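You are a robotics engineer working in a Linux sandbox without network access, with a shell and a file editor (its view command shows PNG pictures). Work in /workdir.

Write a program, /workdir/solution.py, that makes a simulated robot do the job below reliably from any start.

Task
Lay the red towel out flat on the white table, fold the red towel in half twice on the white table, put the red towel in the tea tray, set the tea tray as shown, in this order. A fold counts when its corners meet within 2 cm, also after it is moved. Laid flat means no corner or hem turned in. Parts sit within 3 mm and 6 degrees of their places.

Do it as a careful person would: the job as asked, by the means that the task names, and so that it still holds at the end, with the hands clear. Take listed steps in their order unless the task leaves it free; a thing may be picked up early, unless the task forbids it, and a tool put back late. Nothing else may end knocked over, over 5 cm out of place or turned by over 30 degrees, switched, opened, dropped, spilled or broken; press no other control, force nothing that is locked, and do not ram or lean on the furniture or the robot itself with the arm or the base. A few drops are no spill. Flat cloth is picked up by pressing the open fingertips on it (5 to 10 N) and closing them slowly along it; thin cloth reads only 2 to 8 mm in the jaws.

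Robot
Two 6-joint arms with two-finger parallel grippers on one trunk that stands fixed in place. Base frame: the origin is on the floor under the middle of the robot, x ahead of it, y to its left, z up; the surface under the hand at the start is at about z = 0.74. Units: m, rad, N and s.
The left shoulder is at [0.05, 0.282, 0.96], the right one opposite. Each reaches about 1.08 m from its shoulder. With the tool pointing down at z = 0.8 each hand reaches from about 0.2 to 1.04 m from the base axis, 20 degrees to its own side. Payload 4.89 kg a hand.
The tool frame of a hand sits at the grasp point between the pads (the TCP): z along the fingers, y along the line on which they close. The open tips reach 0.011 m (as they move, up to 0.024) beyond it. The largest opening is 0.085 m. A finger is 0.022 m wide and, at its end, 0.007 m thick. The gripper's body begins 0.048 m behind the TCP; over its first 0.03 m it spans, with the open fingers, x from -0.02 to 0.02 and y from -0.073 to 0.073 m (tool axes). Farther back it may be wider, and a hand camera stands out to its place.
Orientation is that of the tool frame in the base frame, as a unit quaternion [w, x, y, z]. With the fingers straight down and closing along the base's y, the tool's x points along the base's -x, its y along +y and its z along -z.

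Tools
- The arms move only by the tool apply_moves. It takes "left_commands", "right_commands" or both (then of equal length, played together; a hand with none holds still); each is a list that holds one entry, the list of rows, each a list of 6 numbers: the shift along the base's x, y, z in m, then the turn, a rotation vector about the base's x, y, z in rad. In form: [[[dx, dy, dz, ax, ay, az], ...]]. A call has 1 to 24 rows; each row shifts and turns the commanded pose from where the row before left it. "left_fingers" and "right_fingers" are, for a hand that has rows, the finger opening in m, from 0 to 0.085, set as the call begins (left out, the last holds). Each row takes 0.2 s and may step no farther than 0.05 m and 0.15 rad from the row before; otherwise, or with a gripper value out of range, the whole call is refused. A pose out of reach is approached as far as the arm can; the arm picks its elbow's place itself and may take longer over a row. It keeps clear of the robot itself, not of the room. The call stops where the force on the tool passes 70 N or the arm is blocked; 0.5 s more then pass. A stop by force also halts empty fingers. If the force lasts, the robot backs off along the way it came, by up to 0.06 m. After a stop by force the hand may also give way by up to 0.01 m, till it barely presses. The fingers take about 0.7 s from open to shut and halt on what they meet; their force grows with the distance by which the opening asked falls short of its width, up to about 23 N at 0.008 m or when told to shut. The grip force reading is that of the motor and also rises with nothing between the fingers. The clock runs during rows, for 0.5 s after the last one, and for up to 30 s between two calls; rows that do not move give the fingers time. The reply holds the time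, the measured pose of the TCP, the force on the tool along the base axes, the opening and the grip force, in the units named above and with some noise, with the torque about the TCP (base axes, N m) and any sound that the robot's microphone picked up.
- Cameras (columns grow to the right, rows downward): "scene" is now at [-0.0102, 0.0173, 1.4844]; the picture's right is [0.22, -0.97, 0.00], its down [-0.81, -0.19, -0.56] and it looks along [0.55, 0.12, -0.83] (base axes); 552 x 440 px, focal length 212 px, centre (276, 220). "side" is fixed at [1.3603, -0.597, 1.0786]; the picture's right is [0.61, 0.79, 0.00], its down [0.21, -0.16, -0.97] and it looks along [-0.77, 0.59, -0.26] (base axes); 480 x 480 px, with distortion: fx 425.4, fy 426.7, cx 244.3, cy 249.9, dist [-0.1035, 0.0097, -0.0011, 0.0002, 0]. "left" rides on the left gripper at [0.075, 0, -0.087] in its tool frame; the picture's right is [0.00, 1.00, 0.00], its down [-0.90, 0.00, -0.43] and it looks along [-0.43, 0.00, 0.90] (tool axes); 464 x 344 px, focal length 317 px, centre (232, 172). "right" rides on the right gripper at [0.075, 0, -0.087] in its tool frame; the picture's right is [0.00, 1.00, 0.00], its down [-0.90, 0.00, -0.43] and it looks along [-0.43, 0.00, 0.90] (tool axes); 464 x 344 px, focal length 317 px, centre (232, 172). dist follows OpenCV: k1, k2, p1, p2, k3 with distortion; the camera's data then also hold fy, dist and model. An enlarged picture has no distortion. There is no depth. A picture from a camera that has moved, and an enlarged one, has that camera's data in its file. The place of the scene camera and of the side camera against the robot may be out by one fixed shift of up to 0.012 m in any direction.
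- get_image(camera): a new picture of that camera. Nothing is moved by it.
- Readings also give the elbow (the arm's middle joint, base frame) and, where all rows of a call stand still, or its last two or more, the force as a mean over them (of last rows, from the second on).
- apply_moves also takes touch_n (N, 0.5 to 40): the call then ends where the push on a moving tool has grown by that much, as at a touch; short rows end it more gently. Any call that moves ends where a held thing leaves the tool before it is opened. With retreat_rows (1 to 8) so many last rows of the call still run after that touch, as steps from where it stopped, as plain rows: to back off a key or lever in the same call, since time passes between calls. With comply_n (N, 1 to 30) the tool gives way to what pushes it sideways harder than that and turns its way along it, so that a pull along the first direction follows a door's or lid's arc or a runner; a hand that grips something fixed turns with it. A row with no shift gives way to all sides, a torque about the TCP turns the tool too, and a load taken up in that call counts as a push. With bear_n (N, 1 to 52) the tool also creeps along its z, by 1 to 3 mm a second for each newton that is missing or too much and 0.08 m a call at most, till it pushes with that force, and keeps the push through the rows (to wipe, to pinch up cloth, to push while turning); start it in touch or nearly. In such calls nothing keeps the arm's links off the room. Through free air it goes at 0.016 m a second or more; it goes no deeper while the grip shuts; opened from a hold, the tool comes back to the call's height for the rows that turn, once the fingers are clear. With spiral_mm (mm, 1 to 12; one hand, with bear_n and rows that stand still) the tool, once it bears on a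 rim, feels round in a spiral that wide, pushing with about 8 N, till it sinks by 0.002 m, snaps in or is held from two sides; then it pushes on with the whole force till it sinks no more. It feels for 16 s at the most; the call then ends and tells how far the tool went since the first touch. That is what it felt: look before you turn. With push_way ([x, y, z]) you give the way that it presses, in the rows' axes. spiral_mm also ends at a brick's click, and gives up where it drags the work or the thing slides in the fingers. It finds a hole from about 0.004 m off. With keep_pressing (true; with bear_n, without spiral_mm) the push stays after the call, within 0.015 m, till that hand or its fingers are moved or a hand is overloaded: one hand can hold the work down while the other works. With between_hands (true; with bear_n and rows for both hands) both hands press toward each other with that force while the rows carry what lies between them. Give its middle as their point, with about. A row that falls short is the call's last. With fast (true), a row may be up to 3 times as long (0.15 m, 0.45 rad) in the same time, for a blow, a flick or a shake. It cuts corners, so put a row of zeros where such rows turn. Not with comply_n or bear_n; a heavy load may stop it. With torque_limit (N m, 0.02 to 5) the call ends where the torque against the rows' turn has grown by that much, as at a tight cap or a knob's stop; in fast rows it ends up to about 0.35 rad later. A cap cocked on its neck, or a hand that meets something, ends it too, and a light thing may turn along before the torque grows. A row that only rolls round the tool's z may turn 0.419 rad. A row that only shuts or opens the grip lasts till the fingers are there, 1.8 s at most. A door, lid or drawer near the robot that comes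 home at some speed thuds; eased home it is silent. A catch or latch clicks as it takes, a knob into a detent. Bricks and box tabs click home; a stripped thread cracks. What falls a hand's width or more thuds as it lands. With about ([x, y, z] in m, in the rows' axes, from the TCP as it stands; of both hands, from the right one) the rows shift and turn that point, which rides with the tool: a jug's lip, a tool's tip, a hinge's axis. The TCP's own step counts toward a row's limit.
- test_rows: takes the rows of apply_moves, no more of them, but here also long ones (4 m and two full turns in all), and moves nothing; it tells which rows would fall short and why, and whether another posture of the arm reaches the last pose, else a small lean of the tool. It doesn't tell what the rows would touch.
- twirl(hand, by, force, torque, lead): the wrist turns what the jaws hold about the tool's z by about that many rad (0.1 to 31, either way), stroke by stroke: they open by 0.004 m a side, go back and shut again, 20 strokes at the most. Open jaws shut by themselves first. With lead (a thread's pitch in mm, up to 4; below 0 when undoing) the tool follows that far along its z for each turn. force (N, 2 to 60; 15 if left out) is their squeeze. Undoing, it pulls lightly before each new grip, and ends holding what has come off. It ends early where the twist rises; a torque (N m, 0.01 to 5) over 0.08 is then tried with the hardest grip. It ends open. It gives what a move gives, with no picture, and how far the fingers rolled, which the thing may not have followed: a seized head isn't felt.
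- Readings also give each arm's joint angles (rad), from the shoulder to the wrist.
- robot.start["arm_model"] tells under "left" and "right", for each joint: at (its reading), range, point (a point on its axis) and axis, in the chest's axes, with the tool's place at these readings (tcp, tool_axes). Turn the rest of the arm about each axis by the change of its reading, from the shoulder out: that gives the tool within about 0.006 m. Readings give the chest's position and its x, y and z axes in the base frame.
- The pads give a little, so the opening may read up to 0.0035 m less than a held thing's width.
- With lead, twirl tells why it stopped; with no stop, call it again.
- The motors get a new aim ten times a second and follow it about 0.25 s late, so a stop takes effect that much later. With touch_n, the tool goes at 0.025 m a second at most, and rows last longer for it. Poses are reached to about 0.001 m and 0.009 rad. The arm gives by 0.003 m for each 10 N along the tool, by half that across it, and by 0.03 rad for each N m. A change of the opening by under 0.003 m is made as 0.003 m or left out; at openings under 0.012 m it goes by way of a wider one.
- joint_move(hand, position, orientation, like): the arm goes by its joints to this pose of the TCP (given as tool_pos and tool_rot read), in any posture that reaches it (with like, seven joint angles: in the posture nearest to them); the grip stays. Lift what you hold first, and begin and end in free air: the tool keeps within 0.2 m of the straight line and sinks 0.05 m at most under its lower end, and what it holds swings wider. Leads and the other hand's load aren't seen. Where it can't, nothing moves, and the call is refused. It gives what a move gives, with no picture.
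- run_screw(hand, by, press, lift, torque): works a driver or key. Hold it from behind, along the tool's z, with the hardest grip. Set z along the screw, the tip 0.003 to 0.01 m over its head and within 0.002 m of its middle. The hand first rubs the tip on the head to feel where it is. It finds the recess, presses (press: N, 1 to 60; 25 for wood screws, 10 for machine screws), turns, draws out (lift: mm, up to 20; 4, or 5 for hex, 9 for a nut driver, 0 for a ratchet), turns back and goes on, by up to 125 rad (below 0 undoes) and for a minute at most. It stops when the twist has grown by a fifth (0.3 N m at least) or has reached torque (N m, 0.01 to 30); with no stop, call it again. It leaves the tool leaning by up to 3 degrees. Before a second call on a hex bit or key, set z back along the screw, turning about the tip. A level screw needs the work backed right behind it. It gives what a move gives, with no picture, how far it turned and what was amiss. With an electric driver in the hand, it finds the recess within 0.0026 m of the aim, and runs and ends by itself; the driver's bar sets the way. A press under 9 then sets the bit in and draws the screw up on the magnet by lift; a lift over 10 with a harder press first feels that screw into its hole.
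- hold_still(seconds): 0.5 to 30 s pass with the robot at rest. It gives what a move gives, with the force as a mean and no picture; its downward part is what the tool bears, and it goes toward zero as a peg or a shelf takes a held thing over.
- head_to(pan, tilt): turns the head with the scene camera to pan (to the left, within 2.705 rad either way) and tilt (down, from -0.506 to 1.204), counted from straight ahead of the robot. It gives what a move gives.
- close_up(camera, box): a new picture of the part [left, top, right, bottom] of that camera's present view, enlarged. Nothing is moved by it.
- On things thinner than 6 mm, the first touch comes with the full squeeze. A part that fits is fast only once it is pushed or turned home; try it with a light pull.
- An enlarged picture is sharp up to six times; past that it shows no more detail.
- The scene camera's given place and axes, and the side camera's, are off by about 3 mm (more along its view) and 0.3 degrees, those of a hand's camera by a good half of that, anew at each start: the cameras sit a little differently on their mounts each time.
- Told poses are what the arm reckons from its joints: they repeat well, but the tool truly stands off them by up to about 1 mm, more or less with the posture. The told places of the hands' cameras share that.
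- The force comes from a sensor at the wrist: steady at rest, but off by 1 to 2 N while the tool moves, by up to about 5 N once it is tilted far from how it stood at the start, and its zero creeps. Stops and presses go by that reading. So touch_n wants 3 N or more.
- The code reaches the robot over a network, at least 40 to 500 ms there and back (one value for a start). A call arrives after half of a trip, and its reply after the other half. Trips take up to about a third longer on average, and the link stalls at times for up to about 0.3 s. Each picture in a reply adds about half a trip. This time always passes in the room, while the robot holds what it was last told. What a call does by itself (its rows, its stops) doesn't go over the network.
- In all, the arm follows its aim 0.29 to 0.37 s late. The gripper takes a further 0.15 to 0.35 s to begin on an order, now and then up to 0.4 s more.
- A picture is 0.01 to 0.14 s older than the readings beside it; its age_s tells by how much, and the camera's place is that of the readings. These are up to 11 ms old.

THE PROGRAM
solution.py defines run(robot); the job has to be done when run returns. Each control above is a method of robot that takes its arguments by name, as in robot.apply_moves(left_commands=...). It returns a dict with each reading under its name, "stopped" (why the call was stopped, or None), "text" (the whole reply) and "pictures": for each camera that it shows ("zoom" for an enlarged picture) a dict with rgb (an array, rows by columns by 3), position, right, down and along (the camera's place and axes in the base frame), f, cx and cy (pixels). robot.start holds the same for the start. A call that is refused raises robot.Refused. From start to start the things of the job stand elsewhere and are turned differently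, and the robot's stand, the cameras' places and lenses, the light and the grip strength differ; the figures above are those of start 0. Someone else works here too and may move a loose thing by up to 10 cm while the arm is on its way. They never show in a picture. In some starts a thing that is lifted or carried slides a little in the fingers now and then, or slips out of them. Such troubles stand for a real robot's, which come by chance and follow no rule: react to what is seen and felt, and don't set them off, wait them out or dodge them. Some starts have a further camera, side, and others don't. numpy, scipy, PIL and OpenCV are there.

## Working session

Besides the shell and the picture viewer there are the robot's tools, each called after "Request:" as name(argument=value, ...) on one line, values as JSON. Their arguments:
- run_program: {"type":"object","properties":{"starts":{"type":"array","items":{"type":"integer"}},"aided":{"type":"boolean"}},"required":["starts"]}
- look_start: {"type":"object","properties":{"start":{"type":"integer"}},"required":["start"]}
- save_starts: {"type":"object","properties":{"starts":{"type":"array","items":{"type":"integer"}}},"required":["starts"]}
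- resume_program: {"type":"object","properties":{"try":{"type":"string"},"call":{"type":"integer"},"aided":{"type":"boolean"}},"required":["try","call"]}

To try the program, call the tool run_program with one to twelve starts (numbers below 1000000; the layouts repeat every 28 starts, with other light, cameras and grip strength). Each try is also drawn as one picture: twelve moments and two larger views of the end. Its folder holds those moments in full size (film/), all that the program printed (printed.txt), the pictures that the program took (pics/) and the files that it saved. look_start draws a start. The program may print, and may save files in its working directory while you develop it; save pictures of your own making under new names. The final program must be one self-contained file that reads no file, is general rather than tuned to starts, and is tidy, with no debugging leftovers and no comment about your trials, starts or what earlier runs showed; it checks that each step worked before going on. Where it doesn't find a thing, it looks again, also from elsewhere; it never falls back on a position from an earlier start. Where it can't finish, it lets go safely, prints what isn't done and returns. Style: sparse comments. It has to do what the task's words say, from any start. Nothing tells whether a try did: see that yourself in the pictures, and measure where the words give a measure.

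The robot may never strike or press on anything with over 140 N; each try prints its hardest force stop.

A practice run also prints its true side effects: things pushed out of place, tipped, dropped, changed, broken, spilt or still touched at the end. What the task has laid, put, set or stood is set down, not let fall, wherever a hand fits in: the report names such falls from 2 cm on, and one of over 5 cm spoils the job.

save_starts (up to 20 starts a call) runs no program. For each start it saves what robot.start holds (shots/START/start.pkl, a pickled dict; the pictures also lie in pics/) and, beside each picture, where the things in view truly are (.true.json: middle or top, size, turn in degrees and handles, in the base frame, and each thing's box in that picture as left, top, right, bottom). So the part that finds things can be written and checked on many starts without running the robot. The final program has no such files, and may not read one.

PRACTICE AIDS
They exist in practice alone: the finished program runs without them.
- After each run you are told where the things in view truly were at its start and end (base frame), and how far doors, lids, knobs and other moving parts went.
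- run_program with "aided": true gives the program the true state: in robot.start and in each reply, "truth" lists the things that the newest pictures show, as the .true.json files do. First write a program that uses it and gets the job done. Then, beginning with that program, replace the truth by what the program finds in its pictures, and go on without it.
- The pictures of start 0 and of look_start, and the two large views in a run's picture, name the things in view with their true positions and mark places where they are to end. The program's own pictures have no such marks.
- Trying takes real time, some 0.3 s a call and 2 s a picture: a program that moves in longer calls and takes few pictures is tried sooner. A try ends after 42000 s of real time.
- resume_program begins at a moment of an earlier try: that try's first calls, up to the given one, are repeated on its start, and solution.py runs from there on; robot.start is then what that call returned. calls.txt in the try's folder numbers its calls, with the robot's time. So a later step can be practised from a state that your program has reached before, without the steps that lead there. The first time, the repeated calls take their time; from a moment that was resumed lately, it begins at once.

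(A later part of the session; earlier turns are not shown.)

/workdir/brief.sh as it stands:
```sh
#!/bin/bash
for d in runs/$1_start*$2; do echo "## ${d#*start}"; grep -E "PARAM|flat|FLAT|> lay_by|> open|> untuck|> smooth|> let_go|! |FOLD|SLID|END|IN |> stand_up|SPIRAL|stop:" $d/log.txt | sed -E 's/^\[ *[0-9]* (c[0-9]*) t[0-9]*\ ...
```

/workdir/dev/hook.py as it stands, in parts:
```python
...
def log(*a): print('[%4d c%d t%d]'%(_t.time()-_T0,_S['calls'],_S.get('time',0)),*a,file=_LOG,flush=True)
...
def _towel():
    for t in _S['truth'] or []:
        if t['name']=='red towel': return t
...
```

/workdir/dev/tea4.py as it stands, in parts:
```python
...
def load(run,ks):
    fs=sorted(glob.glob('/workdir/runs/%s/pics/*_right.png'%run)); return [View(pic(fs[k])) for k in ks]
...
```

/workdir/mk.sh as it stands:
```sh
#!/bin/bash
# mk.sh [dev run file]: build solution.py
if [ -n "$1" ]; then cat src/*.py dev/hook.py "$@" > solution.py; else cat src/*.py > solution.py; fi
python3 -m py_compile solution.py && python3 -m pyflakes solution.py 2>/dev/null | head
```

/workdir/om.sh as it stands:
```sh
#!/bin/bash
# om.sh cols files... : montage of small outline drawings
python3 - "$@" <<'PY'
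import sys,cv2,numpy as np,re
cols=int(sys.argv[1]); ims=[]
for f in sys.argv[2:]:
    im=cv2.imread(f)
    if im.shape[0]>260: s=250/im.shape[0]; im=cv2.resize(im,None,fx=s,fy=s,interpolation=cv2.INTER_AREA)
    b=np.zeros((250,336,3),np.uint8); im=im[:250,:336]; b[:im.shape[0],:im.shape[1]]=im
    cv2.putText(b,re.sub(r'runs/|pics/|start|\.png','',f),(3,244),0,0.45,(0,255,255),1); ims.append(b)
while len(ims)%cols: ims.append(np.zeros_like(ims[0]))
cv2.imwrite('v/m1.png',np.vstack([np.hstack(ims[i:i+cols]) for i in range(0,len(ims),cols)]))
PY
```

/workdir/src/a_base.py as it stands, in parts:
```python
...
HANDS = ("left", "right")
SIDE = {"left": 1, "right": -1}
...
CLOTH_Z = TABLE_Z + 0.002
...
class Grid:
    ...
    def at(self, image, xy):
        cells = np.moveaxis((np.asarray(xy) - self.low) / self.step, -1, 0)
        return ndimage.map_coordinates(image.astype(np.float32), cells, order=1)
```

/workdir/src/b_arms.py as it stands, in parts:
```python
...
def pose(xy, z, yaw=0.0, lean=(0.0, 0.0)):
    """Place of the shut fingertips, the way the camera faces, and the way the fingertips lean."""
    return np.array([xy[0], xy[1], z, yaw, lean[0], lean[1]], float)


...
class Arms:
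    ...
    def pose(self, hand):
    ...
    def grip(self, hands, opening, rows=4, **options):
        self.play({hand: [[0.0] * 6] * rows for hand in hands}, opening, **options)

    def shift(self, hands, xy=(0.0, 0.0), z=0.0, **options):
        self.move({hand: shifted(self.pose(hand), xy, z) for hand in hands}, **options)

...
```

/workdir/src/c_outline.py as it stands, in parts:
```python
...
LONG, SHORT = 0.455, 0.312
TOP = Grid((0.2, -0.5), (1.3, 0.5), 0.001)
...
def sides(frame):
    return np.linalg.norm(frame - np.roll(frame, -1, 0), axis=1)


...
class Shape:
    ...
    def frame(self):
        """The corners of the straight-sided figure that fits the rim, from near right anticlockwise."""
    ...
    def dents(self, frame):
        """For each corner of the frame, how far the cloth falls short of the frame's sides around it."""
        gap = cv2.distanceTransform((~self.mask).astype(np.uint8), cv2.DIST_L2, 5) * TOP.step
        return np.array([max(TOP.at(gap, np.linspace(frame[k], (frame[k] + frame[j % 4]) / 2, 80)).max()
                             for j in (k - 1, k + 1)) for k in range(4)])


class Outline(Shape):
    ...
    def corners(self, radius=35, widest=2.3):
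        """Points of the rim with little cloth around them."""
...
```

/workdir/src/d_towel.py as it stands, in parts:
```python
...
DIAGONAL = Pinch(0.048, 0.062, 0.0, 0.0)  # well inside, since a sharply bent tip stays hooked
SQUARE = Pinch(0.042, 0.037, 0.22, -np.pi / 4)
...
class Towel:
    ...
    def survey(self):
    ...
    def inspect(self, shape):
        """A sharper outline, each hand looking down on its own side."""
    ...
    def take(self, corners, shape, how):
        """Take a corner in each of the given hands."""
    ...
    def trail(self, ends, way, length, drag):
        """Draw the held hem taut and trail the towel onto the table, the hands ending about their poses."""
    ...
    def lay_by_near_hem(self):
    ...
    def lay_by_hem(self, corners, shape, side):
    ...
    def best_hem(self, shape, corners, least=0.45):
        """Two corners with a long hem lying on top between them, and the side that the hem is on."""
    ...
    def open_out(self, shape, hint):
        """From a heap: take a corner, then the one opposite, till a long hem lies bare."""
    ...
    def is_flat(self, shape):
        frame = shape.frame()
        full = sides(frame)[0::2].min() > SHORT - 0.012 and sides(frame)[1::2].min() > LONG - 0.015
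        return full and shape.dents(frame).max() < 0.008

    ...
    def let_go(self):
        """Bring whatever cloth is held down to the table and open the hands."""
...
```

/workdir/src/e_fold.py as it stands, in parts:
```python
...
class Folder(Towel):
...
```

```bash
cd /workdir; cat src/f_tea.py
```

```text
# ---------------------------------------------------------------- seeing the tea set

TRAY, TRAY_FLOOR, TRAY_TOP = 0.29, TABLE_Z + 0.004, TABLE_Z + 0.024
# circle: height and radius of its plainest edge; hold: the fingertips' height on it; seated: its foot's z in place
Kind = namedtuple("Kind", "name circle radius tall hold seated")
Thing = namedtuple("Thing", "kind at")
HOLDER = Kind("glass holder", (0.028, 0.0227), 0.024, 0.03, 0.010, TRAY_FLOOR)
GLASS = Kind("tea glass", (0.079, 0.024), 0.025, 0.08, 0.05, TRAY_FLOOR + 0.005)
SHAKER = Kind("sugar shaker", (0.047, 0.025), 0.028, 0.064, 0.019, TRAY_FLOOR)
FALLEN = Kind("fallen glass", None, 0.045, 0.05, 0.008, None)
RING = Kind("ring", (0.008, 0.027), 0.029, 0.01, None, TRAY_FLOOR)
WIDE_RING = RING._replace(circle=(0.008, 0.031))
COUNT = {HOLDER: 3, GLASS: 3, SHAKER: 1}
RINGS = np.array([[-0.105, 0.101], [-0.04, 0.101], [0.025, 0.101], [0.099, 0.101]])  # from the tray's middle
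TOWEL_BAY = np.array([0.0, -0.043])


def stencil(size, grid):
    """Offsets from the middle cell of a patch of the grid."""
    reach = int(size / grid.step)
    return np.moveaxis(np.mgrid[-reach:reach + 1, -reach:reach + 1], 0, -1) * grid.step


def likeness(views, kind, grid, base):
    """For each cell, how well the edges in the views run along the circle of a thing standing there."""
    height, radius = kind.circle
    points = grid.points(base + height)
    edges, count = 0.0, 0.0
    for view in views:
        image = np.sqrt(view.sample(view.rgb, points) + 20)
        gx, gy = (ndimage.gaussian_filter(image, (0.8, 0.8, 0), order=o) for o in ((1, 0, 0), (0, 1, 0)))
        sees = ndimage.binary_erosion(view.sees(points), iterations=3)
        edges = edges + sees * ((gx + 1j * gy) ** 2).sum(2) / ((gx ** 2 + gy ** 2).sum(2) + 0.015)
        count = count + sees
    offsets = stencil(radius + 0.004, grid) @ [1, 1j]
    ring = np.exp(-((abs(offsets) - radius) / grid.step) ** 2)
    kernel = ring / ring.sum() * np.exp(-2j * np.angle(offsets))
    return signal.fftconvolve(edges / np.maximum(count, min(2, len(views))), kernel, "same").real


def peak(score, grid):
    """The place and the value of a score's summit."""
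    top = np.array(np.unravel_index(score.argmax(), score.shape))
    low = np.maximum(top - 3, 0)
    patch = score[low[0]:top[0] + 4, low[1]:top[1] + 4]
    return grid.place(low + ndimage.center_of_mass(np.maximum(patch - score.max() + 0.15, 0))), float(score.max())


def golden(r, g, b):
    return (g - b > 0.28 * (r + 20)) & (g > 0.6 * r)


def teal(r, g, b):
    return np.minimum(g, b) > 1.3 * r + 6


def crimson(r, g, b):
    return (r > 1.4 * np.maximum(g, b) + 8) & (g < 1.3 * b + 10)


def pale_blue(r, g, b):
    return (np.minimum(g, b) > 1.02 * r + 1) & (g < 1.3 * r)


def share(views, grid, z, colour):
    """For each cell, the share of the views that see it in a colour."""
    points = grid.points(z)
    sees = [view.sees(points) for view in views]
    hits = [seen & colour(*np.moveaxis(view.sample(view.rgb, points), 2, 0)) for view, seen in zip(views, sees)]
    return (np.sum(hits, 0) / np.maximum(np.sum(sees, 0), 1)).astype(np.float32)


def beyond_tray(offsets, angle):
    """How far outside the tray's rim places lie, given from its middle."""
    return abs(offsets @ turn(z=angle)[:2, :2]).max(-1) - TRAY / 2


def find_tray(views, grid):
    """The middle of the golden square and the bearing of one of its sides."""
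    gold = share(views, grid, TRAY_TOP - 0.003, golden)

    def fit(angle):
        out = beyond_tray(stencil(0.75 * TRAY, grid), angle)
        band = -np.sign(out) * (abs(out) < 0.008)
        return *peak(signal.fftconvolve(gold, 2 * band / abs(band).sum(), "same"), grid), angle

    angle = max(map(fit, np.linspace(-0.8, 0.8, 33)), key=lambda f: f[1])[2]
    middle, score, angle = max(map(fit, angle + np.linspace(-0.04, 0.04, 9)), key=lambda f: f[1])
    if score < 0.25:
        raise Trouble("the tray is not in sight")
    return middle, angle


def find_things(views, grid, middle, angle):
    cells = grid.points(0)[..., :2]
    on_tray = beyond_tray(cells - middle, angle) < 0
    scores = {kind: np.where(on_tray, likeness(views, kind, grid, kind.seated), likeness(views, kind, grid, TABLE_Z))
              for kind in (GLASS, SHAKER, HOLDER)}
    scores[SHAKER] += np.minimum(cv2.blur(share(views, grid, TABLE_Z + 0.03, teal), (61, 61)), 0.05) * 6 - 0.25
    scores[HOLDER] -= 0.5 * cv2.blur(share(views, grid, TABLE_Z + 0.03, golden), (31, 31))
    things = []
    for kind, score in scores.items():
        for _ in range(COUNT[kind]):
            for other in things:
                score[np.linalg.norm(cells - other.at, axis=2) < 0.04] = 0
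            if score.max() > 0.52:
                things.append(Thing(kind, peak(score, grid)[0]))
    return things


def find_fallen(views, grid):
    """The red band of a glass that lies on its side and the bearing of its rim, if there is one."""
    band, body, rim = (share(views, grid, TABLE_Z + 0.035, colour) for colour in (crimson, pale_blue, golden))

    def fit(angle):
        along, across = np.moveaxis(stencil(0.06, grid) @ turn(z=angle)[:2, :2], 2, 0)

        def mean(image, middle, half):
            part = (abs(across) < 0.014) & (abs(along + middle) < half)
            return np.maximum(signal.fftconvolve(image, part / part.sum(), "same"), 0)

        score = np.cbrt(mean(band, 0, 0.003) * mean(body, -0.026, 0.018) * mean(body, 0.015, 0.007))
        return *peak(score * (0.8 + 0.2 * mean(rim, 0.029, 0.003)), grid), angle

    at, score, angle = max(map(fit, np.arange(-np.pi, np.pi, 0.1)), key=lambda f: f[1])
    return (at, angle) if score > 0.4 else None


# ---------------------------------------------------------------- setting the tray

Job = namedtuple("Job", "kind ring seat")
JOBS = [Job(HOLDER, k, RING) for k in range(3)] + [Job(GLASS, k, HOLDER) for k in range(3)] + [Job(SHAKER, 3, WIDE_RING)]
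OVER_ALL = TABLE_Z + 0.11


def off_line(point, a, b):
    along = np.clip((point - a) @ (b - a) / max(dist(a, b) ** 2, 1e-9), 0, 1)
    return dist(point, a + along * (b - a))


class TeaSet:
    """The right hand's work at the tray."""

    def __init__(self, arms, edge):
        self.arms, self.edge = arms, edge
        self.middle = self.angle = None
        self.things, self.fallen = [], None
        self.bias = np.zeros(2)  # of the hand camera, at yaw 0
        self.done = []

    def on_tray(self, offset, angle=None):
        return self.middle + turn(z=self.angle if angle is None else angle)[:2, :2] @ offset

    def floor(self, at):
        return TRAY_FLOOR if beyond_tray(at - self.middle, self.angle) < 0 else TABLE_Z

    def in_place(self, job):
        """Whether the last survey shows the part at its ring; a glass hides its holder."""
        return any(dist(t.at, self.on_tray(RINGS[job.ring])) < 0.012 for t in self.things
                   if t.kind == job.kind or (t.kind, job.kind) == (GLASS, HOLDER))

    def survey(self, aside=0.0):
        """Find the tray and the parts in views along the parts' row and over the tray."""
        arms, views = self.arms, []
        arms.travel({"left": pose((0.85, 0.3), 1.1, lean=(0.3, 0))}, 0.9, fingers=OPEN)
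        row = [(x + aside, 0.45, 0.99 + abs(aside)) for x in np.linspace(0.66, 0.3, 5)]
        for x, y, z in row + [(x, 0.3, 1.03) for x in ((0.38, 0.56, 0.7) if aside else (0.38,))]:
            arms.travel({"right": pose((x, self.edge + y), z, -1.35, (0, 0.12))}, 0.95, fingers=OPEN, rest=1)
            views.append(arms.look("right"))
        coarse = Grid((0.15, self.edge - 0.05), (0.85, self.edge + 0.58), 0.002)
        self.middle, angle = find_tray(views, coarse)
        self.fallen = find_fallen(views, coarse)
        grid = Grid((0.2, self.edge), (0.8, self.edge + 0.58), 0.001)
        angles = wrap(angle + np.arange(4) * np.pi / 2)
        if self.angle is None:
            rings = ndimage.maximum_filter(likeness(views, RING, grid, TRAY_FLOOR), 21)
            self.angle = max(angles, key=lambda a: grid.at(rings, [self.on_tray(r, a) for r in RINGS[:3]]).sum())
        self.angle = min(angles, key=lambda a: abs(wrap(a - self.angle)))
        self.things = [t for t in find_things(views, grid, self.middle, self.angle)
                       if not self.fallen or dist(t.at, self.fallen[0]) > 0.035]
        self.done = [job for job in self.done if self.in_place(job)]

    def take_stock(self):
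        """Survey, and again from elsewhere while something is missing."""
        for aside in (0.0, 0.045, -0.02):
            try:
                self.survey(aside)
            except Trouble as trouble:
                print("Looking again:", trouble)
                continue
            if self.fallen or len(self.things) + sum(job.kind == GLASS for job in self.done) >= len(JOBS):
                return
        if self.middle is None:
            raise Trouble("the tray is not in sight")

    def sight(self, kind, at, base, yaw):
        """The exact middle of a thing that is under the hand."""
        grid = Grid(at - 0.06, at + 0.06, 0.001)
        score = likeness([self.arms.look("right")], kind, grid, base)
        found, score = peak(score * (np.linalg.norm(grid.points(0)[..., :2] - at, axis=2) < 0.024), grid)
        if score < 0.42:
            raise Trouble(f"the {kind.name} is not where it was")
        return found - turn(z=yaw)[:2, :2] @ self.bias

    def pinpoint(self, kind, at, base, yaw):
        for _ in range(2):
            self.arms.travel({"right": pose(at, max(OVER_ALL, base + kind.tall + 0.055), yaw)}, OVER_ALL,
                             fingers=OPEN, rest=2)
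            at, before = self.sight(kind, at, base, yaw), at
            if dist(at, before) < 0.012:
                break
        return at

    def calibrate(self):
        """Find the hand camera's error from two opposite looks at one ring."""
        back, front = (self.pinpoint(RING, self.on_tray(RINGS[2]), TRAY_FLOOR, yaw) for yaw in (np.pi, 0.0))
        if dist(back, front) > 0.016:
            raise Trouble("two looks at a ring disagree")
        self.bias += (front - back) / 2

    def roomy_yaw(self, kind, at, base):
        """The yaw at which the fingers around a part keep clearest of its neighbours."""

        def room(yaw):
            least = 0.012
            for other in self.things:
                rise = TABLE_Z + other.kind.tall + 0.005 - base - kind.hold
                if rise > 0 and dist(other.at, at) > 0.02:
                    hand = np.interp(rise, (0.02, 0.045, 0.07), (0.012, 0.018, 0.022)), \
                        kind.radius + np.interp(rise, (0.02, 0.045, 0.07), (0.018, 0.036, 0.046))
                    beyond = abs((other.at - at) @ turn(z=yaw)[:2, :2]) - hand
                    least = min(least, np.linalg.norm(np.maximum(beyond, 0)) - other.kind.radius)
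            return least - 0.002 * abs(yaw - 0.2 * (at[0] < 0.3))

        return max(np.arange(-0.6, 2.6, 0.1), key=room)

    def carry_height(self, kind, start, via, goal):
        """The least height of a part's foot on a way between two places."""
        height = TRAY_TOP + 0.02
        for other in self.things:
            gap = min(off_line(other.at, start, via), off_line(other.at, via, goal)) - other.kind.radius
            top = TABLE_Z + other.kind.tall + 0.008
            if dist(other.at, start) > 0.02 and gap < 0.08:
                height = max(height, top + 0.008 if gap < kind.radius + 0.012 else top - kind.hold - 0.01)
        return height

    def holding(self, kind):
        least, most = (0.028, 0.052) if kind is FALLEN else (2 * kind.radius - 0.008, 2 * kind.radius + 0.004)
        if not least < self.arms.width("right") < most:
            raise Trouble(f"the {kind.name} is not in the fingers")

    def close_on(self, kind, grasp):
        arms = self.arms
        if arms.feel("right", grasp, 5):
            if arms.pose("right")[2] > grasp[2] + 0.012:
                raise Trouble(f"the fingers met something at the {kind.name}")
            arms.shift(["right"], z=0.002)
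        arms.grip(["right"], 0.0, 4)
        self.holding(kind)

    def pick(self, part):
        arms, kind, base = self.arms, part.kind, self.floor(part.at)
        if any(dist(part.at, self.on_tray(ring)) < 0.012 for ring in RINGS):
            base = kind.seated
        yaw = self.roomy_yaw(kind, part.at, base)
        at = self.pinpoint(kind, part.at, base, yaw)
        arms.move({"right": pose(at, OVER_ALL - 0.018, yaw)}, 0.15, fingers=2 * kind.radius + 0.014)
        low = pose(at, base + kind.tall + 0.012, yaw)
        if arms.pose("right")[2] > low[2] + 0.005 and arms.feel("right", low, 5):
            raise Trouble(f"the fingers met something over the {kind.name}")
        if dist(self.sight(kind, at, base, yaw), at) > 0.005:
            raise Trouble(f"the {kind.name} has moved")
        self.close_on(kind, pose(at, base + kind.hold, yaw))
        self.things = [t for t in self.things if t is not part]
        return at

    def set_down(self, kind, at, base, rim, yaw):
        """Lower the held part past a rim till it stands; tells whether it got down to its base."""
        arms = self.arms

        def lack():
            return arms.pose("right")[2] - kind.hold - base

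        arms.move({"right": pose(at, rim + kind.hold + 0.012, yaw)}, 0.1, rest=1)
        self.holding(kind)
        arms.feel("right", pose(at, base + kind.hold - 0.012, yaw), 4, 0.012)
        if lack() > 0.004 and rim > base:
            arms.grip(["right"], None, 4, bear_n=8, spiral_mm=4)
        return lack() < max(0.004, (rim - base) / 2)

    def open_hand(self):
        arms = self.arms
        arms.grip(["right"], min(arms.width("right") + 0.011, OPEN), 3)
        arms.move({"right": shifted(arms.pose("right"), z=0.03)}, 0.08)

    def release(self, kind, at):
        self.open_hand()
        self.things.append(Thing(kind, at))
        return self.things[-1]

    def carry(self, kind, start, goal, yaw):
        """Bring the held part over a place, going round tall things rather than over them."""
        here = self.arms.pose("right")
        vias = [(start + goal) / 2] + [np.array([goal[0], y]) for y in np.linspace(goal[1], start[1], 5)[1:]]
        via = min(vias, key=lambda via: self.carry_height(kind, start, via, goal))
        z = self.carry_height(kind, start, via, goal) + kind.hold
        self.arms.move({"right": [pose(here, z, here[3]), pose(via, z, (here[3] + yaw) / 2), pose(goal, z, yaw)]}, 0.12)
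        self.holding(kind)

    def take_fallen(self, at, angle):
        """Grip a lying glass at its waist; tells whether its rim is on the camera's side."""
        arms = self.arms
        pan = arm_span("right", pose(at, OVER_ALL))[1]

        def facing(rim_side):
            return pan + np.clip(wrap(angle + np.pi * rim_side - pan), -2.85, 2.85)

        rim_side = at[1] - 0.11 * np.sin(facing(True)) < self.edge + 0.54
        for z in (OVER_ALL + 0.02, OVER_ALL - 0.015):
            arms.travel({"right": pose(at, z, facing(rim_side))}, z, fingers=OPEN, rest=2)
            found = find_fallen([arms.look("right")], Grid(at - 0.1, at + 0.1, 0.002))
            if not found:
                raise Trouble("the fallen glass is not where it was")
            at, angle = found
        waist = at - 0.012 * heading(angle)
        arms.move({"right": pose(waist, OVER_ALL - 0.02, facing(rim_side))}, 0.1, fingers=0.058)
        self.close_on(FALLEN, pose(waist, self.floor(waist) + FALLEN.hold, facing(rim_side)))
        return rim_side

    def stand_up(self):
        """Carry the fallen glass to the table's edge and stand it there with the hand level."""
        arms = self.arms
        spot = np.array([max(0.7, self.middle[0] + 0.28), self.edge + 0.065])
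        if not self.take_fallen(*self.fallen):
            self.carry(FALLEN, arms.pose("right")[:2], spot + 0.1 * Y, np.pi)
            self.set_down(FALLEN, spot + 0.1 * Y, TABLE_Z, TABLE_Z, np.pi)
            self.open_hand()
            self.take_fallen(spot + 0.1 * Y, np.pi)
        self.carry(FALLEN, arms.pose("right")[:2], spot, -np.pi / 2)
        level = pose(spot, TABLE_Z + 0.036, -np.pi / 2, (0, 1.52))
        arms.move({"right": [pose(spot, TABLE_Z + 0.07, -np.pi / 2, (0, 0.6)), shifted(level, z=0.025)]}, 0.1, rest=2)
        self.holding(FALLEN)
        arms.feel("right", shifted(level, z=-0.012), 3, 0.012)
        arms.grip(["right"], 0.07, 4)
        arms.move({"right": [shifted(level, -0.07 * Y), pose(spot - 0.07 * Y, 0.92, -np.pi / 2, (0, 0.7)),
                             pose(spot, 0.92, -np.pi / 2)]}, 0.12)
        self.things.append(Thing(GLASS, spot - 0.014 * Y))

    def set_aside(self, kind, start):
        """Stand the held part on a free patch of the table."""
        spots = [np.array([x, self.edge + 0.42]) for x in np.arange(0.3, 0.7, 0.02)]
        spot = max(spots, key=lambda at: min([0.1, beyond_tray(at - self.middle, self.angle) + 0.04]
                                             + [dist(at, t.at) for t in self.things]) - 0.01 * dist(at, start))
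        yaw = self.roomy_yaw(kind, spot, TABLE_Z)
        self.carry(kind, start, spot, yaw)
        self.set_down(kind, spot, TABLE_Z, TABLE_Z, yaw)
        return self.release(kind, spot)

    def bring(self, job):
        kind, seat = job.kind, self.on_tray(RINGS[job.ring])
        taken = [self.on_tray(RINGS[other.ring]) for other in self.done if other.kind == kind]
        free = [t for t in self.things if t.kind == kind and all(dist(t.at, at) > 0.02 for at in taken)]
        if not free:
            raise Trouble(f"no {kind.name} is in sight")
        part = min(free, key=lambda t: dist(t.at, seat) + 2 * abs(t.at[1] - seat[1]))
        if dist(part.at, seat) < 0.05:
            part = self.set_aside(kind, self.pick(part))
        yaw = wrap(2 * self.angle) / 2
        seat = self.pinpoint(job.seat, seat, TRAY_FLOOR, yaw)
        for allowed in (0.0018, 0.0025, 0.003):
            self.carry(kind, self.pick(part), seat, yaw)
            if not self.set_down(kind, seat, kind.seated, TRAY_FLOOR + job.seat.tall, yaw):
                self.set_aside(kind, seat)
                raise Trouble(f"the {kind.name} did not go into its place")
            part = self.release(kind, seat)
            miss = self.pinpoint(kind, seat, kind.seated, yaw) - seat
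            if np.linalg.norm(miss) < 0.003:
                self.bias[1] += 0.5 * miss @ left_of(heading(yaw))
            if np.linalg.norm(miss) < allowed:
                return
        raise Trouble(f"the {kind.name} is off its place")

    def set_tray(self):
        """Bring the parts that are not in place, till a survey shows them all there."""
        for _ in range(8):
            self.take_stock()
            if len(self.done) == len(JOBS):
                return
            try:
                if not self.bias.any():
                    self.calibrate()
                if self.fallen:
                    self.stand_up()
                for job in JOBS:
                    if job not in self.done:
                        self.bring(job)
                        self.done.append(job)
            except Trouble as trouble:
                print("Trying again:", trouble)
                self.open_hand()
        raise Trouble("these are not in place: " + ", ".join(job.kind.name for job in JOBS if job not in self.done))
```

```bash
cd /workdir; ls runs | tail -12; cat runs/064_start124*/log.txt | cut -c1-200; ./brief.sh 062
```

```text
060_start118
060_start119
060_start120
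060_start122
060_start123
061_start122
062_start124
062_start125
062_start126
062_start127
063_start124
064_start124
[  28 c3 t90] zm h1.6_0.3 (686,154,330) (684,105,87) (687,-261,136) (667,-278,284)
[  56 c5 t95] zm e1.6_0.3 (1029,158,15) (783,136,1) (801,-264,1) (1005,-272,1)
[  56 c5 t95] top 0.769 D 430 400 247 204 479 464
[  90 c8 t102] zm h1.0_0.3 (669,155,331) (664,112,107) (612,-275,147) (656,-267,283)
[ 119 c10 t107] zm e1.0_0.3 (1006,162,22) (795,129,1) (798,-220,13) (985,-249,1)
[ 119 c10 t107] top 0.773 D 412 349 214 189 435 423
[ 158 c13 t114] zm h2.7_0.3 (711,129,332) (644,108,99) (625,-298,128) (653,-272,312)
[ 186 c15 t119] zm e2.7_0.3 (1053,130,22) (765,137,1) (771,-302,1) (985,-262,1)
[ 186 c15 t119] top 0.773 D 398 439 288 217 516 455
[ 219 c18 t126] zm h1.6_0.0 (682,154,321) (631,118,104) (624,-274,133) (643,-268,300)
[ 247 c20 t131] zm e1.6_0.0 (1027,156,12) (781,132,1) (811,-301,1) (972,-264,2)
[ 247 c20 t131] top 0.775 D 423 434 247 165 505 439
[ 280 c23 t138] zm h2.2_0.3 (700,145,332) (638,104,97) (643,-292,131) (647,-279,304)
[ 307 c25 t143] zm e2.2_0.3 (1041,150,24) (767,131,1) (780,-307,1) (979,-276,2)
[ 307 c25 t143] top 0.772 D 431 438 275 201 526 458
## 124
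c4 > open_out|c32 far_hem|c47 near_hem|c63 no [315,451,285,456] [10,1,3,9]|c63 > untuck l 0.02304|c76 no [313,455,311,437] [1,1,4,74]|c76 > smooth 3|c86 no [299,448,298,448] [1,2,2,18]|c86 > untuck l 0.01855|c99 no [303,445,300,435] [1,3,3,78]|c99 > smooth 3|c109 no [299,446,304,449] [11,3,3,21]|c109 > untuck l 0.01752|c122 no [305,448,286,438] [14,3,3,66]|c122 > smooth 3|c132 no [306,445,295,442] [37,2,2,21]|c132 > smooth 0|c142 no [315,456,302,449] [40,1,2,33]|c142 > untuck l 0.02265|c155 no [320,460,275,441] [31,1,3,31]|c155 > smooth 3|c156    stop: stopped in row 9 (left hand): the force on the tool passed its limit at 318 N (the readings are |c156 ! smooth stopped in row 9 (left hand): the force on the tool passed its limit at 318 N (the readings are |c156 > let_go|c174 far_hem|c189 near_hem|c204 FLAT [309,449,315,453] [5,1,1,2]|c219 no [155,454,155,453] [0,3,2,1]|c219 FOLD1 [155,454,155,453] [0,3,2,1] t752 D 454 452 5 7 449 457|c226 SLID [154,453,154,456] [2,2,3,1] t752 D 456 454 5 7 451 459|c239 FOLD2 [155,223,159,230] [3,1,0,5] t758 D 3 9 5 8 10 6|c260 SLID [154,220,159,221] [3,3,3,3] t757 D 3 10 5 7 10 7|c270 IN [227,156,229,153] [1,2,4,1] t76 D 6 6 4 4 5 8|[2282 c411 t835]
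## 125
c4 > open_out|c32 near_hem|c44 > open_out|c72 far_hem|c87 near_hem|c102 no [310,439,312,452] [3,1,2,2]|c102 > smooth 1|c112 FLAT [313,449,313,449] [3,2,2,2]|c127 no [154,453,154,449] [0,2,4,1]|c127 FOLD1 [154,453,154,449] [0,2,4,1] t753 D 454 458 6 3 456 456|c134 SLID [154,440,153,458] [1,4,2,1] t752 D 454 454 5 6 453 455|c147 FOLD2 [157,224,161,230] [4,1,0,5] t756 D 2 6 5 3 4 6|c168 SLID [156,219,163,226] [4,2,2,3] t756 D 1 10 5 4 6 6|c178 IN [228,150,226,160] [5,2,2,3] t759 D 3 15 13 2 3 16|[2215 c319 t671]
## 126
c4 > open_out|c41 far_hem|c56 near_hem|c76 far_hem|c91 near_hem|c106 no [312,403,311,403] [4,8,2,1]|c106 > smooth 1|c116 no [307,393,280,362] [3,2,4,8]|c123 far_hem|c138 near_hem|c153 no [320,421,305,399] [0,6,23,5]|c153 > untuck l 0.04764|c166 no [315,396,300,405] [1,3,46,1]|c166 > smooth 2|c176 no [319,442,306,418] [1,4,12,3]|c176 > untuck l 0.02614|c189 no [313,437,296,401] [1,4,10,4]|c189 > smooth 3|c199 no [310,432,288,391] [2,1,18,9]|c199 > smooth 0|c209 no [310,459,310,403] [1,2,9,1]|c209 > smooth 3|c219 no [310,456,298,397] [1,1,10,4]|c219 > untuck l 0.02051|c232 no [313,444,284,407] [2,1,8,25]|c232 > smooth 3|c242 no [313,446,291,414] [1,2,8,6]|c249 far_hem|c264 near_hem|c279 no [320,431,305,413] [1,3,18,5]|c279 > smooth 2|c289 no [318,451,308,408] [2,2,9,4]|c289 > smooth 3|c299 no [310,451,294,386] [2,1,9,7]|c299 > untuck l 0.02055|c312 no [312,457,294,370] [1,2,11,6]|c312 > smooth 3|c322 no [307,435,264,401] [2,1,13,13]|c322 > smooth 0|c332 no [314,456,307,435] [1,2,9,4]|c332 > smooth 3|c342 no [314,448,306,447] [1,1,9,1]|c349 far_hem|c364 near_hem|[3140 c366 t938]
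## 127
c4 > open_out|c32 far_hem|c47 near_hem|c62 no [294,444,320,448] [6,4,4,5]|c62 > untuck r 0.01796|c75 no [287,446,320,425] [29,8,2,4]|c75 > smooth 0|c85 no [290,435,302,429] [4,2,1,2]|c85 > smooth 1|c95 no [311,431,309,457] [1,1,4,5]|c95 > untuck r 0.004827|c108 no [304,438,311,447] [4,41,1,1]|c108 > smooth 1|c118 no [308,433,314,452] [2,3,2,3]|c118 > untuck r 0.01061|c131 no [302,446,311,434] [4,81,1,1]|c131 > smooth 1|c141 no [307,434,313,442] [8,11,1,0]|c141 > untuck r 0.01815|c154 no [304,436,311,404] [6,68,1,1]|c154 > smooth 1|c164 no [307,425,314,406] [4,6,1,1]|c171 far_hem|c186 near_hem|c201 FLAT [308,446,316,459] [3,3,7,3]|c216 no [154,456,154,453] [1,6,9,1]|c216 FOLD1 [154,456,154,453] [1,6,9,1] t752 D 450 458 5 4 454 454|c223 SLID [154,421,153,430] [2,5,2,1] t751 D 443 449 4 5 445 447|c236 FOLD2 [147,223,157,222] [2,1,1,4] t763 D 26 17 5 23 16 23|c257 SLID [149,211,149,210] [0,3,2,2] t763 D 25 17 5 22 16 23|c267 IN [218,141,228,159] [2,6,5,3] t763 D 24 13 6 36 19 26|c406 SPIRAL time: 900.6 left_tool_pos: [0.8425,0.3008,1.1229] left_tool_rot: [0.15,-0.003,0.989,0.001] left_co|[2495 c423 t923]
```

```bash
cd /workdir; grep -n -E "FLAT|FOLD|SLID|IN |pinch" runs/062_start127/log.txt | tail -9 | cut -c1-220; ls runs/062_start127/o_* | tail -9; ./om.sh 4 $(ls runs/062_start127/o_* | tail -8)
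```

```text
77:[1558 c186 t443] < pinch [left, right] w 0.0028 0.0028 
82:[1683 c201 t476] FLAT sides [308.0, 446.0, 316.0, 459.0] dents [3.0, 3.0, 7.0, 3.0] sp [3.0, 6.0, 11.0, 3.0] [1.66, 1.72, 1.78, 1.96]
83:[1689 c203 t485] > pinch {l:[0.834, 0.173, 0.742, 1.579, 0.0, 0.35], r:[0.838, -0.236, 0.742, -1.562, 0.0, 0.0]} 0.042 8
84:[1729 c207 t493] < pinch [left, right] w 0.0020 0.0024 
87:[1805 c216 t514] FOLD1 at [0.736, -0.26] sides [154.0, 456.0, 154.0, 453.0] dents [1.0, 6.0, 9.0, 1.0] top 0.752 D 450 458 5 4 454 454 (890,192,1) (887,196,1) (884,-262,7) (883,-258,7)
88:[1838 c223 t530] SLID at [0.734, -0.291] sides [154.0, 421.0, 153.0, 430.0] dents [2.0, 5.0, 2.0, 1.0] top 0.751 D 443 449 4 5 445 447 (893,137,1) (890,141,1) (883,-308,-22) (883,-306,-17)
89:[1969 c236 t564] FOLD2 at [0.735, -0.248] sides [147.0, 223.0, 157.0, 222.0] dents [2.0, 1.0, 1.0, 4.0] top 0.763 D 26 17 5 23 16 23 (886,-25,2) (882,-21,1) (880,-27,17) (861,-32,4)
92:[2026 c257 t605] SLID at [0.732, -0.304] sides [149.0, 211.0, 149.0, 210.0] dents [0.0, 3.0, 2.0, 2.0] top 0.763 D 25 17 5 22 16 23 (885,-93,2) (882,-89,1) (879,-95,17) (861,-100,4)
93:[2136 c267 t636] IN at [0.289, -0.223] sides [218.0, 141.0, 228.0, 159.0] dents [2.0, 6.0, 5.0, 3.0] top 0.763 D 24 13 6 36 19 26 (277,-62,5) (283,-60,5) (294,-53,6) (278,-86,8)
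runs/062_start127/o_036_1.png
runs/062_start127/o_037_3.png
runs/062_start127/o_038_1.png
runs/062_start127/o_039_3.png
runs/062_start127/o_040_1.png
runs/062_start127/o_041_1.png
runs/062_start127/o_042_1.png
runs/062_start127/o_043_1.png
runs/062_start127/o_044_1.png
```

View /workdir/v/m1.png

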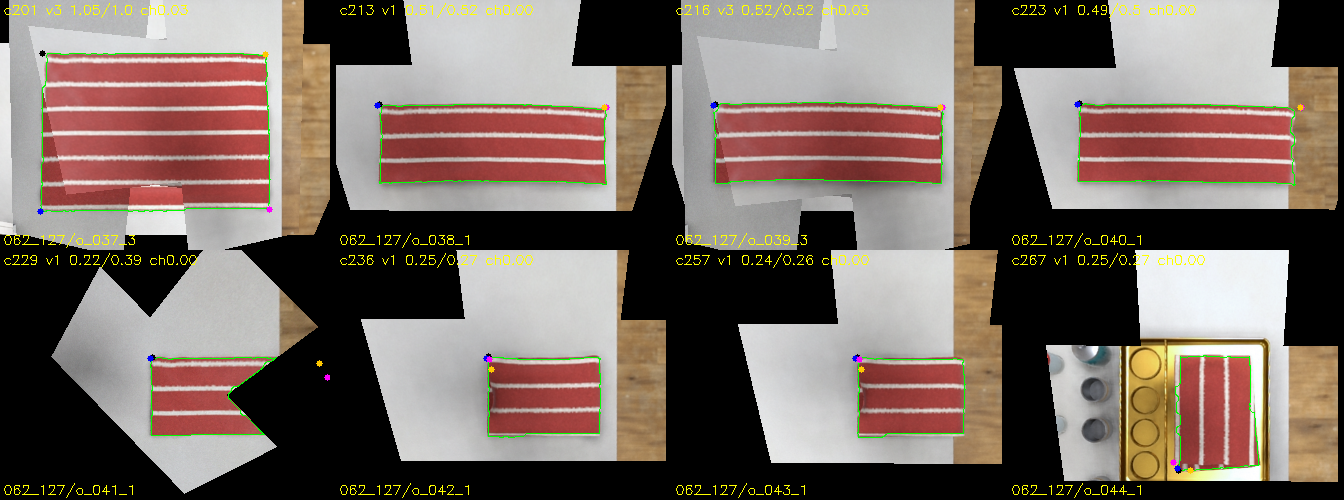

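```bash
cd /workdir; ls shots | tr '\n' ' '; ls shots/0 shots/0/pics 2>/dev/null | head -20; python3 - <<'E'
import json,glob,numpy as np
for s in range(28):
    fs=glob.glob(f'shots/{s}/**/*scene*.true.json',recursive=True)
    if not fs: continue
    T=json.load(open(fs[0]))
    T=T if isinstance(T,list) else T.get('things',T)
    if s==0: print(json.dumps(T[0])[:400]); print([t['name'] for t in T])
    parts=[t for t in T if any(k in t['name'] for k in ('glass','shaker'))]
    tr=[t for t in T if 'tray' in t['name']][0]; tw=[t for t in T if 'red towel' in t['name']][0]
    p=max(parts,key=lambda t:t['centre'][0])
    print(s,'tray',np.round(tr['centre'][:2],3),'far part',p['name'][:14],np.round(p['centre'][:2],3),'towel',np.round(tw.get('centre',tw.get('middle',[0,0]))[:2],2))
E
```

```text
0 1 10 11 12 13 14 15 16 17 18 19 2 20 21 22 23 24 25 26 27 28 29 3 30 31 32 33 34 35 4 5 56 57 58 59 6 7 8 9 shots/0:
pics
start.pkl

shots/0/pics:
000_left.json
000_left.png
000_left.true.json
000_right.json
000_right.png
000_right.true.json
000_scene.json
000_scene.png
000_scene.true.json
000_side.json
000_side.png
000_side.true.json
{"name": "red towel", "centre": [0.93, -0.049, 0.768], "corners": [[0.776, -0.079, 0.751], [0.772, -0.105, 0.743], [1.036, -0.049, 0.741], [0.984, 0.007, 0.753]], "top_z": 0.814, "own_corners": [[0.955, -0.044, 0.741], [1.036, -0.049, 0.741], [0.87, -0.022, 0.755], [0.772, -0.105, 0.743]], "lies_open": 0.17, "box": [314, 136, 342, 177]}
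['red towel', 'white table', 'tea tray', 'glass holder', 'gold-rimmed tea glass', 'glass holder', 'gold-rimmed tea glass', 'glass holder', 'gold-rimmed tea glass', 'sugar shaker', 'tea tray leaflet', 'tea tray', 'upholstery button', 'button press lever', 'upholstery button', 'button press ram']Traceback (most recent call last):
  File "<stdin>", line 11, in <module>
KeyError: 'centre'
```

```bash
cd /workdir; python3 - <<'E'
import json,glob,numpy as np
def c(t): return t.get('centre') or t.get('middle') or t.get('top')
for s in range(28):
    T=json.load(open(f'shots/{s}/pics/000_scene.true.json'))
    parts=[t for t in T if any(k in t['name'] for k in ('glass','shaker')) and c(t)]
    tw=[t for t in T if 'red towel' in t['name']][0]
    p=max(parts,key=lambda t:c(t)[0]); oc=np.array(tw['corners'])
    other=[(t['name'][:12],np.round(c(t)[:2],2).tolist()) for t in T if c(t) and 0.2<c(t)[0]<1.25 and -0.4<c(t)[1]<0.5 and c(t)[2]>0.7 and not any(k in t['name'] for k in ('glass','shaker','tray','table','red towel'))]
    print(s,p['name'][:5],np.round(c(p)[:2],3),'towel',np.round(c(tw)[:2],2),other)
E
```

```text
Traceback (most recent call last):
  File "<stdin>", line 5, in <module>
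  File "<stdin>", line 5, in <genexpr>
TypeError: string indices must be integers, not 'str'
```

```bash
cd /workdir; python3 - <<'E'
import json,glob,numpy as np
def c(t): return t.get('centre') or t.get('middle') or t.get('top')
for s in range(28):
    T=json.load(open(f'shots/{s}/pics/000_scene.true.json'))
    T=T if isinstance(T,list) else T['things']
    parts=[t for t in T if any(k in t['name'] for k in ('glass','shaker')) and c(t)]
    tw=[t for t in T if 'red towel' in t['name']][0]
    p=max(parts,key=lambda t:c(t)[0]); oc=np.array(tw['corners'])
    other=[(t['name'][:12],np.round(c(t)[:2],2).tolist()) for t in T if c(t) and 0.2<c(t)[0]<1.25 and -0.4<c(t)[1]<0.5 and c(t)[2]>0.7 and not any(k in t['name'] for k in ('glass','shaker','tray','table','red towel'))]
    print(s,p['name'][:5],np.round(c(p)[:2],2).tolist(),'tw',np.round(c(tw)[:2],2).tolist(),other or '',end=' | ')
E
```

```text
0 sugar [0.59, 0.19] tw [0.93, -0.05]  | 1 sugar [0.52, 0.1] tw [0.93, -0.05]  | 2 gold- [0.52, 0.15] tw [0.93, -0.1] [('hex nut', [0.69, 0.46]), ('hex nut', [0.64, 0.46]), ('hex nut', [0.69, 0.5]), ('hex nut', [0.64, 0.49])] | 3 sugar [0.63, 0.19] tw [0.93, -0.05]  | 4 sugar [0.52, 0.16] tw [0.93, -0.05]  | 5 sugar [0.52, 0.16] tw [0.93, -0.05]  | 6 sugar [0.54, 0.13] tw [0.93, -0.1] [('upholstery b', [0.52, 0.45]), ('upholstery b', [0.52, 0.5])] | 7 glass [0.57, 0.19] tw [0.93, -0.05]  | 8 sugar [0.6, 0.19] tw [0.93, -0.05]  | 9 sugar [0.55, 0.06] tw [0.93, -0.1]  | 10 glass [0.57, 0.2] tw [0.93, -0.05]  | 11 gold- [0.55, 0.19] tw [0.93, -0.05]  | 12 sugar [0.54, 0.12] tw [0.93, -0.1] [('upholstery b', [0.52, 0.5])] | 13 sugar [0.53, 0.11] tw [0.93, -0.05]  | 14 glass [0.54, 0.18] tw [0.93, -0.05]  | 15 sugar [0.51, 0.1] tw [0.93, -0.05]  | 16 glass [0.55, 0.2] tw [0.93, -0.05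]  | 17 gold- [0.59, 0.14] tw [0.93, -0.1]  | 18 gold- [0.52, 0.19] tw [0.93, -0.05]  | 19 sugar [0.55, 0.11] tw [0.93, -0.05]  | 20 sugar [0.53, 0.13] tw [0.93, -0.05]  | 21 sugar [0.54, 0.18] tw [0.93, -0.05]  | 22 sugar [0.54, 0.1] tw [0.93, -0.05]  | 23 sugar [0.53, 0.15] tw [0.93, -0.05]  | 24 sugar [0.53, 0.13] tw [0.93, -0.1] [('upholstery b', [0.52, 0.45]), ('upholstery b', [0.52, 0.5])] | 25 sugar [0.54, 0.18] tw [0.93, -0.05]  | 26 sugar [0.53, 0.16] tw [0.93, -0.05]  | 27 sugar [0.53, 0.17] tw [0.93, -0.05]  | 
```

```bash
cd /workdir; cp -r src dev/src_062; cat > dev/r14.py <<'E'
import random as _r
def _depths(shape):
    w=_towel()
    if not w: return ''
    c=np.array(w['own_corners']); fr=shape.frame()
    ins=cv2.distanceTransform(shape.mask.astype(np.uint8),cv2.DIST_L2,5)
    _,idx=optimize.linear_sum_assignment(np.linalg.norm(fr[:,None]-c[None,:,:2],axis=2))
    c=c[idx]
    return 'in %s z %s d %s'%(TOP.at(ins,c[:,:2]).round().astype(int).tolist(),((c[:,2]-0.74)*1000).round().astype(int).tolist(),(sides(c)*1000).astype(int).tolist())
def far(self,yaw,length):
    self.trail({hand: pose((1.0, self.mid + 0.012), CLOTH_Z + 0.008, SIDE[hand] * -yaw,
                           (0.3, 0.35 * (hand == "left"))) for hand in HANDS}, 1, length, 1.0 - 0.67 - length)
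    self.arms.grip(HANDS, 0.03, 3)
    self.arms.shift(HANDS, 0.02 * X, 0.07)
def lay(self,corners,shape,side,over=False):
    if side>0:
        yaw=_r.choice([2.3,2.75]); self.take(corners,shape,DIAGONAL); log('LAY far',yaw); far(self,yaw,SHORT-0.016-0.7*DIAGONAL.inset)
    elif over:
        self.take(corners,shape,SQUARE); log('LAY over'); far(self,np.pi/2,SHORT-0.04)
    else:
        self.take(corners,shape,SQUARE); log('LAY near'); self.lay_by_near_hem()
    self.held_side=1 if over else side
Towel.lay_by_hem=lay
def lay_flat(self):
    hint=None; nears=0
    for k in range(7):
        try:
            shape=self.survey(); over=False
            if shape.area>0.65*LONG*SHORT:
                shape=self.inspect(shape); fr=shape.frame(); de=shape.dents(fr)
                good=de[[0,3]].max()<0.009 and sides(fr)[3]>LONG-0.027
                log('ST',(sides(fr)*1000).round().astype(int).tolist(),(de*1000).astype(int).tolist(),_depths(shape),'G' if good else 'b')
                if self.is_flat(shape): log('DONE',k); return shape
                over=not good and _r.random()<0.55
                self.held_side=1 if good or over else -1
            hem=self.best_hem(shape,shape.corners(widest=2.6))
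            if hem: self.lay_by_hem(hem[0],shape,hem[1],over)
            else: self.open_out(shape,hint)
            hint=None
        except Trouble as trouble:
            log('! ',trouble); hint=self.let_go()
Towel.lay_flat=lay_flat
def run(robot):
    arms=Arms(robot); t=Folder(arms); t.lay_flat(); log('END')
E
cat > fl.sh <<'E'
#!/bin/bash
for d in runs/$1_start*$2; do echo "## ${d#*start} $(tail -1 $d/log.txt | cut -c1-11)"; grep -E "\] (ST|LAY|DONE|> open|> let_go|> smooth|! | *stop:)" $d/log.txt | sed -E 's/^\[ *[0-9]* (c[0-9]*) t[0-9]*\]/\1/; s/, /,/g; s/ O\([0-9.]*\)//; s/ None//; s/; the commanded.*//; s/LAY //' | cut -c1-120 | awk '/ ST /{sub(/^c[0-9]* ST/,""); printf "%s\n",$0; next}{printf "%s|",$0}'; echo; done
E
chmod +x fl.sh; ./mk.sh dev/r14.py; sed -n 1,60p dev/mock.py
```

```text
import numpy as np, cv2, pickle, os, sys, runpy
from scipy.spatial.transform import Rotation as Rot
class Mock:
    class Refused(Exception): pass
    def __init__(s,rect=(0.68,0.98,-0.265,0.185)):
        s.start=pickle.load(open('/workdir/shots/0/start.pkl','rb')); s.rect=rect; s.t=0
        s.p={h:np.array(s.start[h+'_tool_pos']) for h in('left','right')}
        s.R={h:Rot.from_quat(np.roll(s.start[h+'_tool_rot'],-1)) for h in s.p}; s.w={h:0.085 for h in s.p}; s.yaw={h:0. for h in s.p}; s.held=0.003
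    def st(s):
        d={'time':s.t,'stopped':None,'text':''}
        for h in s.p:
            d.update({h+'_tool_pos':s.p[h].tolist(),h+'_tool_rot':np.roll(s.R[h].as_quat(),1).tolist(),h+'_grip_width':max(s.w[h],s.held),h+'_contact_force':[0,0,0],h+'_grasp_force':20,h+'_joint angles':[0,0,0,0,0,0,s.yaw[h]*(1 if h=='left' else -1)]})
        return d
    def apply_moves(s,**a):
        n=set()
        for h in s.p:
            if h+'_commands' in a:
                rows=np.array(a[h+'_commands'][0]); n.add(len(rows)); assert 0<len(rows)<=24
                assert np.linalg.norm(rows[:,:3],axis=1).max()<=0.05 and np.linalg.norm(rows[:,3:],axis=1).max()<=0.15,rows
                if 'touch_n' in a: rows=rows[:max(1,len(rows)//4)]
                for r in rows: s.p[h]=s.p[h]+r[:3]; s.yaw[h]-=r[3:]@s.R[h].as_matrix()[:,2]; s.R[h]=Rot.from_rotvec(r[3:])*s.R[h]
                s.w[h]=a.get(h+'_fingers',s.w[h]); assert 0<=s.w[h]<=0.085
        assert len(n)==1; s.t+=0.2*n.pop()+0.6
        d=s.st()
        if 'touch_n' in a: d['stopped']='touch'
        return d
    def hold_still(s,seconds): s.t+=seconds; return s.st()
    def get_image(s,camera):
        if camera not in s.p: return {'pictures':{}}
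        R=s.R[camera].as_matrix(); o=s.p[camera]+R@[0.075,0,-0.087]; A=np.array([[0,1,0],[-.903,0,-.43],[-.43,0,.903]])@R.T
        v,u=np.mgrid[0:688,0:928]/2+.25; d=np.stack([(u-232)/317,(v-172)/317,np.ones_like(u)],-1)@A; P=o+d*((0.742-o[2])/d[...,2:])
        im=np.full(P.shape,200.); im[P[...,1]<-0.28]=(190,140,80); x0,x1,y0,y1=s.rect
        m=(P[...,0]>x0)&(P[...,0]<x1)&(P[...,1]>y0)&(P[...,1]<y1); im[m]=(190,70,70)
        im[m&((P[...,0]-x0-0.003)%0.048<0.006)]=220
        return {'pictures':{camera:dict(rgb=cv2.resize(im,(464,344),interpolation=cv2.INTER_AREA).astype(np.uint8),position=o,right=A[0],down=A[1],along=A[2],f=317,cx=232,cy=172)}}
if __name__=='__main__':
    os.makedirs('/tmp/mock',exist_ok=True); os.chdir('/tmp/mock'); os.system('rm -f *.png')
    g=runpy.run_path('/workdir/solution.py')
    if len(sys.argv)>1: globals().update(g); exec(sys.argv[1])
    else: g['run'](Mock())
    print(open('log.txt').read()[-1500:])
```

```bash
cd /workdir; timeout 500 python3 dev/mock.py "run(Mock((0.70,0.98,-0.25,0.165)))" 2>&1 | tail -8 | cut -c1-200
```

```text
[  19 c114 t187] < best_hem [{l:C(0.699,0.164 in-0.76 a96), r:C(0.701,-0.251 in0.85 a95)}, -1]  
[  21 c117 t189] > pinch {l:[0.731, 0.145, 0.742, -1.572, 0.0, 0.25], r:[0.731, -0.23, 0.742, 1.572, 0.0, -0.0]} 0.042 8
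[  21 c121 t194] < pinch [left, right] w 0.0030 0.0030 
[  21 c121 t194] LAY over
[  21 c123 t199]    stop: touch
[  21 c123 t199] < stretch 0.3635 w 0.0030 0.0030 
[  21 c127 t208] END
```

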